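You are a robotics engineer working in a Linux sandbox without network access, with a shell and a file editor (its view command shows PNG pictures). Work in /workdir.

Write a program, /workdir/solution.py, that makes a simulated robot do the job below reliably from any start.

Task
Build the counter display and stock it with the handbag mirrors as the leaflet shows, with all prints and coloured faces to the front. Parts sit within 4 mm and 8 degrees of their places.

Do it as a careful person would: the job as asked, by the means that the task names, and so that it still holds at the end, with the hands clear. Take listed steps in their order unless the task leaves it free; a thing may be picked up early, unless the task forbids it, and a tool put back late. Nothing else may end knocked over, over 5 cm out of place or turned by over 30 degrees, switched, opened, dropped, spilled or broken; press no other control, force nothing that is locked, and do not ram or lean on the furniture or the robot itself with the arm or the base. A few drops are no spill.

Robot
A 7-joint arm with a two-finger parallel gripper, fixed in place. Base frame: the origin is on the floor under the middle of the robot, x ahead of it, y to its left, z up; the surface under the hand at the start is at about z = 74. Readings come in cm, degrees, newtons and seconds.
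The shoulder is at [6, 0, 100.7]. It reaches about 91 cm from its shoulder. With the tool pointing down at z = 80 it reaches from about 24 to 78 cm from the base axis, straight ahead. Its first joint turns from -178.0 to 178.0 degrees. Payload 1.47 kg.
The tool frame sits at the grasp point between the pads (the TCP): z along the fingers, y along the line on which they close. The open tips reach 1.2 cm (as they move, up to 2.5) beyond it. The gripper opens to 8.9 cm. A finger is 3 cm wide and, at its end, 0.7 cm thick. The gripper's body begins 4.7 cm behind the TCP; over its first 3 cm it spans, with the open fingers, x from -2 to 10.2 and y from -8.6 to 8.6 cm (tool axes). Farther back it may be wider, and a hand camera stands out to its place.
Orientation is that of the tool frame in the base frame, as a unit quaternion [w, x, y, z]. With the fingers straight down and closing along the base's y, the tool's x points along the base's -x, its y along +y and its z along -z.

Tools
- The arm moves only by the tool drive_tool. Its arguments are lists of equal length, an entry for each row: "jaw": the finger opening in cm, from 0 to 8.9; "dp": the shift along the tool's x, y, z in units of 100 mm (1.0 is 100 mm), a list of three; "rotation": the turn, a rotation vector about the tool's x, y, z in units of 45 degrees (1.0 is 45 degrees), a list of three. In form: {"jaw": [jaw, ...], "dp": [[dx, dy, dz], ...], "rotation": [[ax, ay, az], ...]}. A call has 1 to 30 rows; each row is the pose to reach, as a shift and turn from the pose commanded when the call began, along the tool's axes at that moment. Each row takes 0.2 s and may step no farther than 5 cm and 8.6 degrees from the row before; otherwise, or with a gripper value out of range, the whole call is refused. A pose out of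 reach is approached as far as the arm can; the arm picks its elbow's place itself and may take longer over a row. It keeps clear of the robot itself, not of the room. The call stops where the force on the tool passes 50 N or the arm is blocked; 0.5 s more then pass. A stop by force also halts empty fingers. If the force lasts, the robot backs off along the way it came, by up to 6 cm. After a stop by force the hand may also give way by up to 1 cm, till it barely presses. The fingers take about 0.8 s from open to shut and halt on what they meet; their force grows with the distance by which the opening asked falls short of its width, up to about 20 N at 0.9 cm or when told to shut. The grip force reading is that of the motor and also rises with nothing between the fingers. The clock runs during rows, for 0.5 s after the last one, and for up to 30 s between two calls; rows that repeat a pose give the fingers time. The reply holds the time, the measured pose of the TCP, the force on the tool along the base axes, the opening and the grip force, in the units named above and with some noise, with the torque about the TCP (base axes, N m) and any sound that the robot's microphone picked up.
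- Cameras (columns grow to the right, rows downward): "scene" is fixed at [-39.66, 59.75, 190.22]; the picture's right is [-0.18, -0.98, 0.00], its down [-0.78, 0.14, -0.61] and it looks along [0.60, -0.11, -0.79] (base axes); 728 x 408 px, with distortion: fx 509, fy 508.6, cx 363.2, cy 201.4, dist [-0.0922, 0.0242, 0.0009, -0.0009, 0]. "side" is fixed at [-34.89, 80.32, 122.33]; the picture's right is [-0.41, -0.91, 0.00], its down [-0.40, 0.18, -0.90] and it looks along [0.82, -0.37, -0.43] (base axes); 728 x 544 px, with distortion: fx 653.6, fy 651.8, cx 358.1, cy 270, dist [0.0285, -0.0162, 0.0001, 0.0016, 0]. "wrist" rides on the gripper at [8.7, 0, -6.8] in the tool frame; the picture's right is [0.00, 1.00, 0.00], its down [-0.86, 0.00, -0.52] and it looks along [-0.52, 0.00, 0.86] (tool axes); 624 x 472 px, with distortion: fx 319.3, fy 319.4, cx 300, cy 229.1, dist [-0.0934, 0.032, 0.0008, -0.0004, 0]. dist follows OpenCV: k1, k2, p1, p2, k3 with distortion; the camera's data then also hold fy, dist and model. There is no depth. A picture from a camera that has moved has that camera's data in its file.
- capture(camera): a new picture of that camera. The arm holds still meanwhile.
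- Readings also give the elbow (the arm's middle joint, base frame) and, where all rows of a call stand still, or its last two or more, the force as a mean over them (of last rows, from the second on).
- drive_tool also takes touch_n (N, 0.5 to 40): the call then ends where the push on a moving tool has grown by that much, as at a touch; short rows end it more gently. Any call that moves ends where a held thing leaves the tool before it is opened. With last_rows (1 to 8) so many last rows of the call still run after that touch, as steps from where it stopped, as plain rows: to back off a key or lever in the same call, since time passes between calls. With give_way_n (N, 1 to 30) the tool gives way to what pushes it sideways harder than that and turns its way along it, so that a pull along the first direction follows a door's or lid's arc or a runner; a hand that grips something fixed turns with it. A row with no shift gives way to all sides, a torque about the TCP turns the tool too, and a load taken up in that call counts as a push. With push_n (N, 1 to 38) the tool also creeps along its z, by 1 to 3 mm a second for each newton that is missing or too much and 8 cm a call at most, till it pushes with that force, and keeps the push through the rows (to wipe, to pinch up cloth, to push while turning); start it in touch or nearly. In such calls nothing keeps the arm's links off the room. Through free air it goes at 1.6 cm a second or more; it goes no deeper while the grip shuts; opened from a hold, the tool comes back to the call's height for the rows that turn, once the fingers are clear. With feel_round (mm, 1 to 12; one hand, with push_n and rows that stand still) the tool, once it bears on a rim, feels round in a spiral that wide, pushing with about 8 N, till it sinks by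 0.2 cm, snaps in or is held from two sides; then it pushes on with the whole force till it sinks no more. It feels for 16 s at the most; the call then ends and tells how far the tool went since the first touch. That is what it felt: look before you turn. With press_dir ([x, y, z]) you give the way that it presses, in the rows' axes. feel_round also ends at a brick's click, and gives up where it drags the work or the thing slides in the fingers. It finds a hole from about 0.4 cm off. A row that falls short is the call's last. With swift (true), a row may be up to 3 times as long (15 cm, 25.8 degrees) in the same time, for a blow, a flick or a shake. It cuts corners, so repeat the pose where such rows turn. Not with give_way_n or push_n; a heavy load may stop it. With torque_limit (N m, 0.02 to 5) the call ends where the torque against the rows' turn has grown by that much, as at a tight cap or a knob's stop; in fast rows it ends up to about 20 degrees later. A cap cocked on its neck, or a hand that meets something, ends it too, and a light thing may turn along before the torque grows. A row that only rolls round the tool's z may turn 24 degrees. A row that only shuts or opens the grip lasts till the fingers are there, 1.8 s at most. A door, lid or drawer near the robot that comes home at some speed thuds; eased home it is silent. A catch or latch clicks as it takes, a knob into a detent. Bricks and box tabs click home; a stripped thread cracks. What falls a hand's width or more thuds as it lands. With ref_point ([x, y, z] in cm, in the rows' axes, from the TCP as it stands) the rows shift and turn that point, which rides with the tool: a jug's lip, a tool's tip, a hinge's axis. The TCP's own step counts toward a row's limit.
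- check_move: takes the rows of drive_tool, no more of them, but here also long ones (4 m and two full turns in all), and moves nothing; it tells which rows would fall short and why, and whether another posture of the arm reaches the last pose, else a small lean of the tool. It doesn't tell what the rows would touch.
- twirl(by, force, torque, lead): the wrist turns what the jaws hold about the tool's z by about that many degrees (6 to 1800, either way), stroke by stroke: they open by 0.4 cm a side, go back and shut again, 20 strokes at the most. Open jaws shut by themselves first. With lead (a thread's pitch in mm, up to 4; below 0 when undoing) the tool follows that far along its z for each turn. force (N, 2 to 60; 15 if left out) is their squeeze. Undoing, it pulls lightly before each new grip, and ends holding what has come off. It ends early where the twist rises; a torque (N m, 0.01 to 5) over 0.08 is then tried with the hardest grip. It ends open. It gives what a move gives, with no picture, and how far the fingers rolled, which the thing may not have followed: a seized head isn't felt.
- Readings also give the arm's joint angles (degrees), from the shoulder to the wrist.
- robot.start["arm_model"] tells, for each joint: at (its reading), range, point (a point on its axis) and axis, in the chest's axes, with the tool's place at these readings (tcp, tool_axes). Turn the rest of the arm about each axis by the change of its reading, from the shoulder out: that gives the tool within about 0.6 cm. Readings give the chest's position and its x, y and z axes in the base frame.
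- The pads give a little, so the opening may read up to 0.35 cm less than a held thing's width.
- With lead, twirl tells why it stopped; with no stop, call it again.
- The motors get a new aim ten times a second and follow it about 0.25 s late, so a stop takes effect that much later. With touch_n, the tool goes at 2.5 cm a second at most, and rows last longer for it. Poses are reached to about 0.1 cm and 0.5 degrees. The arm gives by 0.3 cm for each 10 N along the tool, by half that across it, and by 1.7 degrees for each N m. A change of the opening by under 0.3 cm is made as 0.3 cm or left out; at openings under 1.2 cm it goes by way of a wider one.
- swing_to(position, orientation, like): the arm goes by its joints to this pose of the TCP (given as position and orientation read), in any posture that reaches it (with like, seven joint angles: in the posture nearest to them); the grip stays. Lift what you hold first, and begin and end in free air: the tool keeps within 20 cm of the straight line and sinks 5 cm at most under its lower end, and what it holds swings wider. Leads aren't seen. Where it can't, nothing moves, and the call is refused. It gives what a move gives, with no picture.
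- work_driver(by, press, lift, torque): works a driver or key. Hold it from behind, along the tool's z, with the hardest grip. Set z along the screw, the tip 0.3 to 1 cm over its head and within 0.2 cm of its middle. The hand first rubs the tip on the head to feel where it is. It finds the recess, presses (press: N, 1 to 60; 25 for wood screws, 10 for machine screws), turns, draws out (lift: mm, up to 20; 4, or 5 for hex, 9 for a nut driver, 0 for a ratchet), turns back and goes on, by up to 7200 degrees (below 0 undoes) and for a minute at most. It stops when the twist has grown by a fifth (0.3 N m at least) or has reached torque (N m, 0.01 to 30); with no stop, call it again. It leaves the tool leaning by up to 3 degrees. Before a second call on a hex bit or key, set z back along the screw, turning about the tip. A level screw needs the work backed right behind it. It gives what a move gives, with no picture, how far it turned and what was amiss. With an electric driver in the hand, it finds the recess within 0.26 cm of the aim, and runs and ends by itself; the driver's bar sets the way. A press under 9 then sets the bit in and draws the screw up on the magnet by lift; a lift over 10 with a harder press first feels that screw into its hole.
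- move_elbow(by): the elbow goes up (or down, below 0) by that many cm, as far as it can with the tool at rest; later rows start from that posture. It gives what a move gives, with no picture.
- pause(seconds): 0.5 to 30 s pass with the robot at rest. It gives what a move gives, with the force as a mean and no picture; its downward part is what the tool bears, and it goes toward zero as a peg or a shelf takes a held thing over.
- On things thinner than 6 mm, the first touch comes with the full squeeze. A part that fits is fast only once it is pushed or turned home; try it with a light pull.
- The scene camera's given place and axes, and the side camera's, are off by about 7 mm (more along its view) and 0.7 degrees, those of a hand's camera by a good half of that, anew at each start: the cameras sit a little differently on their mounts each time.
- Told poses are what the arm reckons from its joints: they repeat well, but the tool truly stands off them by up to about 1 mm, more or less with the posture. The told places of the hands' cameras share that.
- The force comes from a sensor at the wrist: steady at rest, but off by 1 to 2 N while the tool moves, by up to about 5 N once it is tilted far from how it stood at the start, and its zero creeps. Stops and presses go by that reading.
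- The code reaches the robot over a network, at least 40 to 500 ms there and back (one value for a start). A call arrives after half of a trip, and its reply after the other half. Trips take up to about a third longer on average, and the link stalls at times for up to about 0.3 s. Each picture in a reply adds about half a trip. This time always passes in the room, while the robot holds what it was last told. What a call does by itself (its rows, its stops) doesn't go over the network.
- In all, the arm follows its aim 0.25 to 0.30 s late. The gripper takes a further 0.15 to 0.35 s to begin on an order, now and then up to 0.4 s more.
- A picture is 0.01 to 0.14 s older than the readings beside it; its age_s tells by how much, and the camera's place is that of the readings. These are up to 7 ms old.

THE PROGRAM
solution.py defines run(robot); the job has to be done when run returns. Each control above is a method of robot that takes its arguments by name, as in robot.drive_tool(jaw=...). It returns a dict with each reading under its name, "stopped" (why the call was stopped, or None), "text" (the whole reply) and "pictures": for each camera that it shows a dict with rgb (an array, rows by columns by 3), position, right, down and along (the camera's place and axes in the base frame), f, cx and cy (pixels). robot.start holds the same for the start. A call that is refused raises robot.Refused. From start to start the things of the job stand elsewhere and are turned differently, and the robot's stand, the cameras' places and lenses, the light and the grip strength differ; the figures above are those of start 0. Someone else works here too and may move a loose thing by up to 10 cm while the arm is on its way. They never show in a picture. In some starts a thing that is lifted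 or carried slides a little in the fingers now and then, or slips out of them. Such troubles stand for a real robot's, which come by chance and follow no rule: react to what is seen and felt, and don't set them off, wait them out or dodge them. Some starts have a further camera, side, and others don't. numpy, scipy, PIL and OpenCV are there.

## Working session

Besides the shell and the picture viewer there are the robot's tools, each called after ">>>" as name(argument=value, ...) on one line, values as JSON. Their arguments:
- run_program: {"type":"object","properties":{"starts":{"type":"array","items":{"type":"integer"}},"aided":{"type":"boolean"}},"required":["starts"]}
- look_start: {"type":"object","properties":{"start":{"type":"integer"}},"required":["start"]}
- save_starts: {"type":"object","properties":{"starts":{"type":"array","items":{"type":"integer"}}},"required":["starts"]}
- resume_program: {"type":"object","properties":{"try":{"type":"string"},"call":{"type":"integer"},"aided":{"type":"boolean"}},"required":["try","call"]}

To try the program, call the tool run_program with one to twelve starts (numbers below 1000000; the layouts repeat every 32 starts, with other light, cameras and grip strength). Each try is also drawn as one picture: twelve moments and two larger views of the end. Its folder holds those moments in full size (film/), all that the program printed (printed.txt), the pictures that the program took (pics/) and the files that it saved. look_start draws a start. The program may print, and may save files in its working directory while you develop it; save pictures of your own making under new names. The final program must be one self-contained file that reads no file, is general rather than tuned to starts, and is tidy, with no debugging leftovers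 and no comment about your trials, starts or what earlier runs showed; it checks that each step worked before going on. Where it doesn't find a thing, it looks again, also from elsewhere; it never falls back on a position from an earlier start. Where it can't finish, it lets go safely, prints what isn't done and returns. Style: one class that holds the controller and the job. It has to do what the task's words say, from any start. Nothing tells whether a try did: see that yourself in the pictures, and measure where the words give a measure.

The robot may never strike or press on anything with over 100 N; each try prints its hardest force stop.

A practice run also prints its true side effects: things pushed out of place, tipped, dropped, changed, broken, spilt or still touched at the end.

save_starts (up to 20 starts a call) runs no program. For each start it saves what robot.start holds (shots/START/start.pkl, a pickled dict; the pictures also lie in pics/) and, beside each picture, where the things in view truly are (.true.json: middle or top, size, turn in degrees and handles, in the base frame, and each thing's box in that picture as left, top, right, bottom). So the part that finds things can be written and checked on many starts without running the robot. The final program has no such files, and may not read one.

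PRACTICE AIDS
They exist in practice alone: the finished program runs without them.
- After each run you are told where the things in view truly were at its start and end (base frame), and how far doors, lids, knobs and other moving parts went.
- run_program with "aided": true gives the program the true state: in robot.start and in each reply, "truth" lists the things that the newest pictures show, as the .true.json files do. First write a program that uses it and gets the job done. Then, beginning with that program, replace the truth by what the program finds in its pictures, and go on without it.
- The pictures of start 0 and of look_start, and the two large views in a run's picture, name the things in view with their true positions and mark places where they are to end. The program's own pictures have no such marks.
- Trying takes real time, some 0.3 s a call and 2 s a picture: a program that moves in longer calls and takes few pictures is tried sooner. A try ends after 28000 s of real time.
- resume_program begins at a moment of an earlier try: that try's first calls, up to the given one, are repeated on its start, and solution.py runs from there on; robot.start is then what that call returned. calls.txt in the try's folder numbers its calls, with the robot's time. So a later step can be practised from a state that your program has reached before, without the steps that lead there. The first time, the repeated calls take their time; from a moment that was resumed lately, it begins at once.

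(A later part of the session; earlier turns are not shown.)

```bash
cd /workdir && awk 'length>120' dev/core.py | head; python3 tmp/unused.py; grep -n "BURNT\|^WHOLE" dev/core.py; cat dev/build.sh; wc dev/core.py
```

```text
unused def __init__
colour_map {'total'}
306:WHOLE = slice(None)
307:BURNT = -0.04
316:    red = np.where(red > BURNT, np.maximum(red, green + np.minimum(0.6 * (green - blue), 0.7)), red)
317:    return np.stack([(red + green + blue) / 3 + 0.3 * (blue > BURNT), red - green, blue - green], -1)
966:        colours[:, 0] = np.minimum(colours[:, 0], BURNT)
#!/bin/bash
cd /workdir
if [ -n "$1" ]; then cat dev/core.py dev/hooks.py dev/$1.py > solution.py; else cp dev/core.py solution.py; fi
python3 -m py_compile solution.py && wc -l solution.py; date
  1870  12869 103626 dev/core.py
```

```bash
cd /workdir && sed -n 1,420p dev/core.py
```

```text
"""Build the counter display and stock it with the handbag mirrors.

Lengths are in cm and poses are 4 x 4 matrices. Every thing has a model: sampled edges that
are fitted to the pictures, and boxes for occlusion and collision tests. A model's z is up and
its front (print, coloured face, low step) looks along its -y.
"""
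from collections import Counter
from contextlib import suppress
from functools import lru_cache
from itertools import product
from types import SimpleNamespace

import cv2
import numpy as np
from scipy.spatial import cKDTree
from scipy.spatial.transform import Rotation

DEG = np.pi / 180


# ---------------------------------------------------------------- poses and boxes

def twist(d):
    """Pose from a shift and a rotation vector."""
    pose = np.eye(4)
    pose[:3, :3] = cv2.Rodrigues(np.array(d[3:], float))[0]
    pose[:3, 3] = d[:3]
    return pose


def untwist(pose):
    return np.r_[pose[:3, 3], Rotation.from_matrix(pose[:3, :3]).as_rotvec()]


def frame(x=0.0, y=0.0, z=0.0, yaw=0.0):
    return twist([x, y, z, 0, 0, yaw * DEG])


def turn(axis, degrees):
    return twist(np.r_[0, 0, 0, np.eye(3)["xyz".index(axis)] * degrees * DEG])


def inv(pose):
    return np.linalg.inv(pose)


def apply(pose, points):
    return np.asarray(points, float) @ pose[:3, :3].T + pose[:3, 3]


def unit(v):
    return v / np.maximum(np.linalg.norm(v, axis=-1, keepdims=True), 1e-9)


def heading(v):
    return np.arctan2(v[1], v[0]) / DEG


def apart(a, b):
    """Distance (cm) and angle (degrees) between two poses."""
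    d = untwist(inv(a) @ b)
    return np.linalg.norm(d[:3]), np.linalg.norm(d[3:]) / DEG


def between(a, b, shares):
    d = untwist(inv(a) @ b)
    return [a @ twist(d * s) for s in shares]


def box(x0, x1, y0, y1, z0, z1):
    """A box, as the map from the cube with corners at +-1."""
    lo, hi = np.array([x0, y0, z0], float), np.array([x1, y1, z1], float)
    return frame(*(lo + hi) / 2) @ np.diag(np.r_[np.abs(hi - lo) / 2, 1])


def beam(a, b, radius):
    """A box round the stretch from a to b."""
    z = unit(b - a)
    x = unit(np.cross(z, [0.01, 0.02, 1.0]))
    pose = np.eye(4)
    pose[:3] = np.c_[x * radius, np.cross(z, x) * radius, (b - a) / 2 + z * radius * 0.7, (a + b) / 2]
    return pose


def gap_between(first, second, far=6.0):
    """Smallest gap between two sets of boxes (separating axes); below 0 where they overlap."""
    if not len(first) or not len(second):
        return far
    span_a, span_b = (np.abs(s[:, :3, :3]).sum(2) for s in (first, second))
    rough = np.abs(first[:, None, :3, 3] - second[None, :, :3, 3]) - span_a[:, None] - span_b[None]
    i, j = np.nonzero(rough.max(2) < far)
    if not len(i):
        return far
    a, b = (s[:, :3, :3].transpose(0, 2, 1) for s in (first[i], second[j]))
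    axes = unit(np.concatenate([a, b, np.cross(a[:, :, None], b[:, None]).reshape(-1, 9, 3)], 1))
    gaps = np.abs(axes @ (first[i, :3, 3] - second[j, :3, 3])[:, :, None])[..., 0]
    gaps -= np.abs(axes @ np.concatenate([a, b], 1).transpose(0, 2, 1)).sum(2)
    gaps[np.linalg.norm(axes, axis=2) < 0.5] = -np.inf
    return min(far, gaps.max(1).min())


def grown(boxes, by):
    boxes = np.array(boxes).reshape(-1, 4, 4)
    half = np.linalg.norm(boxes[:, :3, :3], axis=1, keepdims=True)
    boxes[:, :3, :3] *= np.maximum(half + by, 0.01) / half
    return boxes


def within(points, boxes):
    """Which points lie in one of the boxes."""
    into = np.linalg.inv(boxes)
    return (np.abs(into[:, :3, :3] @ points.T + into[:, :3, 3:]) < 1).all(1).any(0)


def corners(boxes):
    return (boxes @ np.array(list(product((-1, 1), (-1, 1), (-1, 1), [1]))).T).transpose(0, 2, 1)[..., :3]


def hidden(points, eye, boxes):
    """Which points lie behind one of the boxes, as seen from the eye."""
    if not len(boxes) or not len(points):
        return np.zeros(len(points), bool)
    into = np.linalg.inv(boxes)
    start = (into[:, :3, :3] @ eye + into[:, :3, 3])[:, :, None]
    way = into[:, :3, :3] @ (points - eye).T
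    way[np.abs(way) < 1e-9] = 1e-9
    near, far = (-1 - start) / way, (1 - start) / way
    enter, leave = np.minimum(near, far).max(1), np.maximum(near, far).min(1)
    return ((enter < leave) & (enter < 1) & (leave > 0)).any(0)


# ---------------------------------------------------------------- models
# An edge sample is a row of point, tangent and radius; the radius is 0 on a sharp edge and,
# on a round bar, the signed distance from its axis to the outline.

def line(a, b, pitch=0.5, radius=0.0):
    a, b = np.array(a, float), np.array(b, float)
    n = max(1, int(np.linalg.norm(b - a) / pitch))
    shares = (np.arange(n)[:, None] + 0.75) / (n + 0.5)
    return np.c_[a + (b - a) * shares, np.tile(unit(b - a), (n, 1)), np.full(n, radius)]


def chain(points, pitch=0.5, radius=0.0):
    return np.vstack([line(a, b, pitch, radius) for a, b in zip(points[:-1], points[1:])])


def bar(points, radius, pitch=0.5):
    return np.vstack([chain(points, pitch, radius), chain(points, pitch, -radius)])


def rim(x, y, z, length, width, pitch=0.5):
    signs = [(-1, -1), (1, -1), (1, 1), (-1, 1), (-1, -1)]
    return chain([(x + i * length / 2, y + j * width / 2, z) for i, j in signs], pitch)


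def ring(x, y, z, radius, n=16):
    a = np.arange(n) * 2 * np.pi / n
    return np.c_[x + radius * np.cos(a), y + radius * np.sin(a), np.full(n, z), -np.sin(a), np.cos(a), 0 * a, 0 * a]


def slab(length, width, z0, z1, pitch=0.7):
    uprights = [line((i * length / 2, j * width / 2, z0), (i * length / 2, j * width / 2, z1), pitch)
                for i, j in product((-1, 1), repeat=2)]
    return np.vstack([rim(0, 0, z1, length, width, pitch), rim(0, 0, z0, length, width, 2 * pitch)] + uprights)


def moved(pose, edges):
    return np.c_[apply(pose, edges[:, :3]), edges[:, 3:6] @ pose[:3, :3].T, edges[:, 6]]


def model(edges, boxes, solid=None):
    """boxes lie within the thing and hide what is behind; solid encloses it."""
    solid = np.array(solid or boxes)
    hull = corners(solid).reshape(-1, 3)
    return SimpleNamespace(edges=np.vstack(edges), boxes=np.array(boxes), solid=solid, hull=hull,
                           middle=(hull.min(0) + hull.max(0)) / 2, bulk=solid[np.linalg.det(solid).argmax(), :3, 3])


def levers(shape):
    """How far the thing reaches from each of the axes through its middle."""
    half = (shape.hull - shape.middle).max(0)
    return np.maximum(2, np.sqrt(half @ half - half ** 2))


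def plate(length, width, height, marks):
    return model([slab(length, width, 0, height)] + marks,
                 [box(-length / 2, length / 2, -width / 2, width / 2, 0, height)])


def side_model():
    outline = [(-6.3, 0), (-6.3, 1.9), (-2.1, 1.9), (-2.1, 4.9), (2.1, 4.9), (2.1, 7.9), (6.3, 7.9), (6.3, 0),
               (3, 0), (3, -1.05), (-3, -1.05), (-3, 0), (-6.3, 0)]
    edges = [chain([(x, y, z) for y, z in outline], 0.35) for x in (-0.4, 0.4)]
    edges += [line((-0.4, y, z), (0.4, y, z), 0.19) for y, z in outline[:-1]]
    boxes = [box(-0.4, 0.4, -3, 3, -1.2, 0.5)]
    for y, z in LEDGES:
        boxes += [box(-0.4, 0.4, y - 2.1, 6.3, 0, z), box(-0.4, 0.4, y - 0.5, y + 0.5, z - 0.5, z + 0.85)]
        edges += [rim(0, y, z + 0.82, 0.8, 1.0, 0.25)]
        edges += [line((-0.4, y + d, z), (0.4, y + d, z), 0.19) for d in (-0.5, 0.5)]
    return model(edges, boxes)


def post_model():
    edges = [bar([(0, 0, 0.2), (0, 0, 16.2)], 0.7), bar([(0, 0, 16.5), (0, 0, 19.0)], 0.32, 0.3),
             ring(0, 0, 0.15, 0.7, 24), ring(0, 0, 16.28, 0.69, 72)]
    return model(edges, [box(-0.5, 0.5, -0.5, 0.5, 0, 16.25), box(-0.22, 0.22, -0.22, 0.22, 16, 19.3)],
                 [box(-0.68, 0.68, -0.68, 0.68, 0, 16.3), box(-0.32, 0.32, -0.32, 0.32, 16, 19.3)])


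def header_model():
    edges = [line((-7.7, y, z), (7.7, y, z)) for y in (-0.25, 0.25) for z in (0, 5.5)]
    for x in (-8.5, 8.5):
        edges += [bar([(x, 0, 0.1), (x, 0, 5.4)], 0.7), ring(x, 0, 5.47, 0.69), ring(x, 0, 0.05, 0.69)]
    board = [box(-8, 8, -0.25, 0.25, 0, 5.5)]
    return model(edges, *(board + [box(x - r, x + r, -r, r, 0, 5.5) for x in (-8.5, 8.5)] for r in (0.5, 0.7)))


def mirror_model(half_face):
    """half_face is the right half of the coloured face; a gold rim runs round it."""
    face, arch = (half + [(-x, z) for x, z in half[-2::-1]] for half in (
        half_face, [(1.6, 3.3), (1.58, 4.32), (1.46, 4.91), (1.15, 5.42), (0.64, 5.78), (0, 5.9)]))
    edges = [chain([(x, -0.5, z) for x, z in face], 0.25), bar([(x, 0.25, z) for x, z in arch], 0.125, 0.25),
             chain([(1.054 * x, 0.425, 1.07 * z - 0.07) for x, z in face], 0.25),
             chain([(1.06 * x, -0.34, 1.055 * z - 0.05) for x, z in face], 0.4)]
    boxes = [box(-x, x, -0.47, 0.41, 0.3, z) for x, z in half_face if x > 0.5 and z > 1]
    boxes += [box(-2.85, 2.85, -0.49, -0.45, 0, 3.3)]
    return model(edges, boxes, [box(-2.9, 2.9, -0.5, 0.5, 0, 3.35), box(-1.7, 1.7, 0.1, 0.4, 3.35, 6.1)])


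def card_model(width, blank, ink):
    """A card that leans back, with the (x, z) of spots that are white and of spots that are printed."""
    lean, half = turn("x", -29), width / 2
    outline = [(-half, 0, 0), (half, 0, 0), (half, 0, 29.7), (-half, 0, 29.7), (-half, 0, 0)]
    card = model([moved(lean, chain(outline, 1.0))], [lean @ box(-half, half, 0, 0.6, 0, 29.7)],
                 [lean @ box(-half, half, 0, 12, 0, 29.7)])
    card.probes = [apply(lean, [(x, 0, z) for x, z in [*spots, *product((-edge, edge), (2, 5, 8, 11, 14))]])
                   for spots, edge in ((blank, half - 0.5), (ink, half + 1.3))]
    return card


LEDGES = [(-4.2, 1.9), (0.0, 4.9), (4.2, 7.9)]
DECK = 2.1
MODELS = {
    "base": plate(27, 20, DECK, [rim(x, 0, DECK, 0.96, 6.16, 0.3) for x in (-11.2, 11.2)]
                  + [rim(0, -8.2, DECK, 8.16, 0.54, 0.4)] + [ring(x, 8, DECK, 0.78, 20) for x in (-8.5, 8.5)]),
    "step": plate(25, 3.6, 1.8, [rim(x, 0, 1.8, 6.02, 1.18, 0.35) for x in (-6.7, 0, 6.7)]
                  + [rim(x, 0, 1.8, 0.96, 1.16, 0.3) for x in (-11.2, 11.2)]),
    "parts rack": plate(20, 14, 2.4, []),
    "mirror rack": plate(24, 12.5, 1.6, [rim(x, y, 1.6, 6.2, 1.3) for x in (-7.5, 0, 7.5) for y in (-4.2, 0, 4.2)]),
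    "sign rack": plate(21.5, 9, 1.8, [rim(0, 2.2, 1.8, 18.8, 1.6)]),
    "ticket": model([slab(8, 0.37, 0, 3.2, 0.15)], [box(-4, 4, -0.185, 0.185, 0, 3.2)]),
    "side": side_model(),
    "post": post_model(),
    "header": header_model(),
    "yellow": mirror_model([(0, 0.13), (2.55, 0.14), (2.73, 0.35), (2.62, 2.95), (2.45, 3.15), (0, 3.16)]),
    "blue": mirror_model([(0, 0.2), (1.0, 0.24), (2.0, 0.45), (2.5, 0.85), (2.73, 1.42), (2.62, 1.95), (2.3, 2.5),
                          (1.8, 2.88), (1.1, 3.08), (0, 3.18)]),
    "pink": mirror_model([(0, 0.13), (1.5, 0.15), (2.3, 0.27), (2.6, 0.6), (2.72, 1.35), (2.6, 2.0), (2.4, 2.55),
                          (2.0, 2.95), (1.3, 3.1), (0, 3.15)]),
    "leaflet": card_model(42, product(range(-18, 19, 4), (1.3, 11, 15)), product((-16, -8, 0, 8, 16), (4, 5, 6.5))),
    "plan": card_model(20.4, product((-9, -3.2, 3.2, 9), (7.5, 15.7)), product((-6.3, 0, 6.3), (2.1, 4.4, 10.3, 12.6))),
}

# What the racks hold at first; the mirrors' colours and the side that they face are read later.
CONTENTS = {
    "parts rack": [("side", frame(7, 0, 2.6)), ("side", frame(2, 0, 2.6)),
                   ("post", frame(-3.5, -1, 0.6)), ("post", frame(-6.7, 3.8, 0.6))],
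    "sign rack": [("ticket", frame(0, -2.5, 0.9))],
    "mirror rack": [("pink", frame(x, y, 0.6)) for x in (-7.5, 0, 7.5) for y in (-4.2, 0, 4.2)],
}
HEADER_SLOT = frame(0, 2.2, 0.5)
MIRRORS = ("yellow", "blue", "pink")
# Mean log red / green and log blue / green of the fronts, and of the blank and mirror backs:
# first as they stand in their racks, then as they lie in the open.
TINTS = {"ticket": [(1.35, -0.55)], "header": [(0.8, 0.2)], "blank": [(0.07, -0.12)],
         "yellow": [(0.63, -1.8), (0.25, -1.55)], "blue": [(-0.04, 0.07), (-0.8, 0.4)],
         "pink": [(0.76, -0.31), (0.35, 0.1)], "mirror": [(0.87, -1.28), (0.5, -0.85), (0.2, -0.45)]}
# Spots on the printed or coloured front.
FRONTS = {kind: np.array(list(product(np.linspace(-x, x, 9), [-y], np.linspace(*heights, 4))))
          for kind, x, y, heights in (("ticket", 3.2, 0.19, (1.4, 2.7)), ("header", 6.5, 0.25, (2, 4.8)),
                                      *((kind, 1.6, 0.5, (1.5, 2.6)) for kind in MIRRORS))}
# Spots in a post's shaft and in its pin.
BRASS = np.array([p for r, z0, z1 in ((0.4, 1, 15), (0.15, 16.8, 19))
                  for p in product((-r, 0, r), (-r, 0, r), np.linspace(z0, z1, 8))])
NOWHERE = frame(z=-100)


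def grounded(shape, pose):
    """The pose shifted so that the thing touches the ground with its middle over the origin."""
    return frame(*-apply(pose, shape.middle)[:2], -apply(pose, shape.hull)[:, 2].min()) @ pose


# The ways in which each thing can rest on level ground.
FLAT = [("x", 90), ("x", -90)]
RESTS = {kind: [grounded(MODELS[kind], turn(*t)) for t in [("z", 0), *turns]] for kind, turns in {
    "side": [("y", 90), ("y", -90)], "step": FLAT + [("x", 180), ("y", 90)], "post": FLAT[:1], "base": [],
    **{kind: FLAT for kind in FRONTS}, **{rack: [] for rack in CONTENTS}}.items()}

# Ranges of log brightness, log red / green and log blue / green, all taken against the counter.
COLOURS = {
    "purple": [(-3, 0.2), (0.35, 1.5), (0.25, 1.3)], "dark": [(-5, -0.75), (-0.2, 0.25), (-0.2, 0.25)],
    "wood": [(-1.4, 0.9), (0.25, 0.7), (-1.1, -0.35)], "brass": [(-2.5, 0.2), (0.4, 1.3), (-3.5, -1.1)],
    "white": [(0.15, 3), (-0.2, 0.25), (-0.35, 0.25)], "counter": [(-1.2, 0.3), (-0.16, 0.16), (-0.2, 0.2)],
}
# The colours by which each thing is looked for, and which of its boxes have them.
WHOLE = slice(None)
BURNT = -0.04
LOOKS = {"base": {"purple": WHOLE}, "step": {"dark": WHOLE}, "side": {"white": WHOLE}, "post": {"brass": WHOLE},
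         "header": {"white": slice(1), "brass": slice(1, 3)}, "ticket": {"white": WHOLE},
         **{rack: {"wood": WHOLE} for rack in CONTENTS}, **{kind: {"any": WHOLE} for kind in MIRRORS}}


def log_colour(linear):
    """Log brightness, red / green and blue / green. Burnt-out red is guessed as for a warm colour."""
    red, green, blue = np.moveaxis(np.log(linear + 0.004), -1, 0)
    red = np.where(red > BURNT, np.maximum(red, green + np.minimum(0.6 * (green - blue), 0.7)), red)
    return np.stack([(red + green + blue) / 3 + 0.3 * (blue > BURNT), red - green, blue - green], -1)


def likeness(colours, name):
    """How well the colours, taken against the counter, match the named one: 0 to 1."""
    if name == "any":
        return 1 - likeness(colours, "counter")
    low, high = np.array(COLOURS[name], np.float32).T
    return np.clip((np.minimum(colours - low, high - colours) / (0.3, 0.1, 0.14)).min(-1) + 0.5, 0, 1)


# ---------------------------------------------------------------- the hand and its grips

# The places of the hand camera and of the arm's flange on the tool, and the mast on the robot's stand.
MOUNT = frame(8.66, 0, -6.85) @ turn("y", -31.16) @ turn("z", 90)
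FLANGE = (0, 0, -24.7)
MAST = box(-10.5, -9, 17, 18.5, 70, 170)


def finger_reach(gap):
    """How far the finger tips stand beyond the TCP."""
    return np.sqrt(5.5 ** 2 - (gap / 2 - 0.9) ** 2) - 3.0


@lru_cache(maxsize=200)
def hand_boxes(gap):
    """The gripper in the tool frame; the first eight boxes are the fingers and their links."""
    tip, pad = finger_reach(gap), gap / 2
    boxes = []
    for width, out, z0, z1 in ((1.52, 0.75, -0.6, 0), (1.52, 1.28, -4.0, -0.6),
                               (1.75, 2.1, -5.2, -3.9), (1.75, 3.3, -6.2, -5.2)):
        boxes += [box(-width, width, s * pad, s * (pad + out), tip + z0, tip + z1) for s in (-1, 1)]
    links = 5.1 + 0.4 * gap
    boxes += [box(-1.75, 1.75, s * pad, s * links, -8.5, tip - 6.2) for s in (-1, 1)]
    return np.array(boxes + [
        box(-2.1, 2.1, -5.3, 5.3, -7.7, -4.7), box(-3.2, 3.2, -5.0, 5.0, -11, -7.7),
        box(-3.9, 3.9, -4.7, 4.7, -25, -11), box(-5.6, -3.3, -1.8, 1.8, -12.4, -8.2),
        box(7.2, 10.9, -2.2, 2.2, -9.9, -5.9), box(3.3, 9, -1.2, 1.2, -13.5, -8.5)])


def downward(azimuth, tilt=0.0):
    """Tool orientation: the camera looks towards azimuth, and the fingers lean that way by tilt."""
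    return turn("z", azimuth) @ turn("y", 180 - tilt)


def grips(point, azimuths, width, opening, bite, cost=0.0, axes=np.eye(4), shift=0.0, tilts=range(-130, 131, 10)):
    """Ways to pinch a thing at the point, which lies bite behind the tips and shift off the middle of the pads."""
    pinch = frame(x=shift, z=finger_reach(width) - bite)
    return [SimpleNamespace(tool=frame(*point) @ axes @ downward(azimuth, tilt) @ inv(pinch), pinch=pinch,
                            width=width, opening=opening, cost=cost)
            for azimuth in azimuths for tilt in tilts]


def low_grips(point, azimuths, width, opening, height, cost, axes=np.eye(4)):
    """Ways to pinch a point that is only height above the ground: square with the tips, or aslant with a corner."""
    margin, square = 0.68 * height, range(-180, 180, 90)
    aslant = [a + b for a in square for b in (20, 35, 45, 55, 70)]
    return grips(point, azimuths, width, opening, 0.9 * height, cost, axes, 0, square) + [
        g for s in (-1, 1)
        for g in grips(point, azimuths, width, opening, margin, cost, axes, s * (1.52 - margin), aslant)]


def clear_of(kind, *groups):
    """The grips in which nothing but the pads touches the part."""
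    return [g for group in groups for g in group
            if all(gap_between(g.tool @ hand_boxes(gap), MODELS[kind].solid) > 0.05
                   for gap in (g.width + 0.4, g.opening))]


ACROSS_X, ACROSS_Y, ACROSS_Z = (90, -90), (0, 180), turn("x", 90)
# Azimuths and their extra cost: a slide in the fingers shows best with the camera on the part's front.
FRONT_FIRST = ((90, 0), (-90, 2))
MIRROR_GRIPS = clear_of(
    "pink", *(grips((0, 0.25, 4.7), [azimuth], 3.4, 4.8, bite, cost + extra) for azimuth, extra in FRONT_FIRST
              for bite, cost in ((1.2, 0), (0.95, 0.3), (0.6, 2))),
    *(low_grips((0, 0.25, z), ACROSS_X, 3.4, 4.6, height, cost)
      for z, height, cost in ((4.6, 1.25, 2.8), (4.6, 0.75, 3.5), (4.1, 0.75, 3.5))),
    *(grips((0, 0.25, 5.0), ACROSS_X, 3.4, 4.4, bite, cost, tilts=(-90, 90)) for bite, cost in ((0.7, 2.5), (0.22, 6))),
    *(low_grips((0, 0, z), ACROSS_X, 5.7, opening, 0.5, cost + 7.0 - opening)
      for z, cost in ((1.5, 3), (2.0, 4)) for opening in (7.0, 6.3)),
    grips((0, 0, 3.05), ACROSS_Y, 6.0, 6.8, 0.47, 5, ACROSS_Z, tilts=(0, 180)),
    grips((0, 0, 2.2), ACROSS_Y, 1.0, 2.4, 1.0, 3))
GRIPS = {
    "side": clear_of(
        "side", *(grips((0, y, z), [azimuth], 0.8, 2.2, bite, cost + extra) for azimuth, extra in FRONT_FIRST
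                  for y, z, bite, cost in ((2.9, 5.2, 1.5, 0), (3.7, 6.2, 1.5, 1), (0.8, 3.5, 1.5, 1),
                                           (-1.4, 3.0, 1.3, 1.1), (-3.6, 1.6, 0.6, 2))),
        grips((0, 4.2, 6.9), ACROSS_Y, 4.2, 5.4, 0.8, 1.3), low_grips((0, 4.2, 6.9), ACROSS_Y, 4.2, 5.4, 0.4, 3),
        low_grips((0, 0, 2.28), ACROSS_Y, 6.8, 8.0, 0.4, 4, ACROSS_Z)),
    "step": clear_of(
        "step", *(grips((x, 0, 1.0), ACROSS_Y, 3.6, opening, 0.65, 0.04 * x * x + 0.5 * (5.2 - opening))
                  for x in (0, 2.5, -2.5, 5, -5) for opening in (5.2, 4.3)),
        *(low_grips((x, 0, 0.9), ACROSS_Y, 3.6, 5.2, 0.9, 3) for x in (-3, 3)),
        *(low_grips((x, 0, 0.9), ACROSS_Y, 1.8, 3.4, 1.6, 3, ACROSS_Z) for x in (-3, 3))),
    "post": clear_of("post", grips((0, 0, 14.4), range(0, 360, 30), 1.4, 3.2, 1.6),
                     *(low_grips((0, 0, z), ACROSS_X, 1.4, opening, 0.7, 2 + 0.1 * (z - 9) ** 2 + 3.2 - opening)
                       for z in (4, 7, 10, 13) for opening in (3.2, 2.1))),
    "ticket": clear_of("ticket", grips((0, 0, 2.25), ACROSS_Y, 0.4, 1.5, 0.9),
                       grips((0, 0, 2.4), ACROSS_Y, 0.4, 1.5, 0.75, 0.7),
                       *(low_grips((0, 0, z), ACROSS_X, 8.0, 8.9, 0.2, 4) for z in (1.6, 2.8)),
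                       grips((0, 0, 1.6), ACROSS_Y, 3.2, 4.4, 0.17, 4, ACROSS_Z, tilts=(0, 180))),
    "header": clear_of("header", *(grips((x, 0, 4.2), ACROSS_Y, 0.5, 2.6, 1.3, 0.1 * x * x) for x in (0, 3, -3)),
                       *(low_grips((x, 0, 2.75), ACROSS_Y, 5.5, opening, 0.7, 10 + 0.1 * x * x - opening, ACROSS_Z)
                         for x in (0, 4, -4) for opening in (7.0, 6.2))),
```

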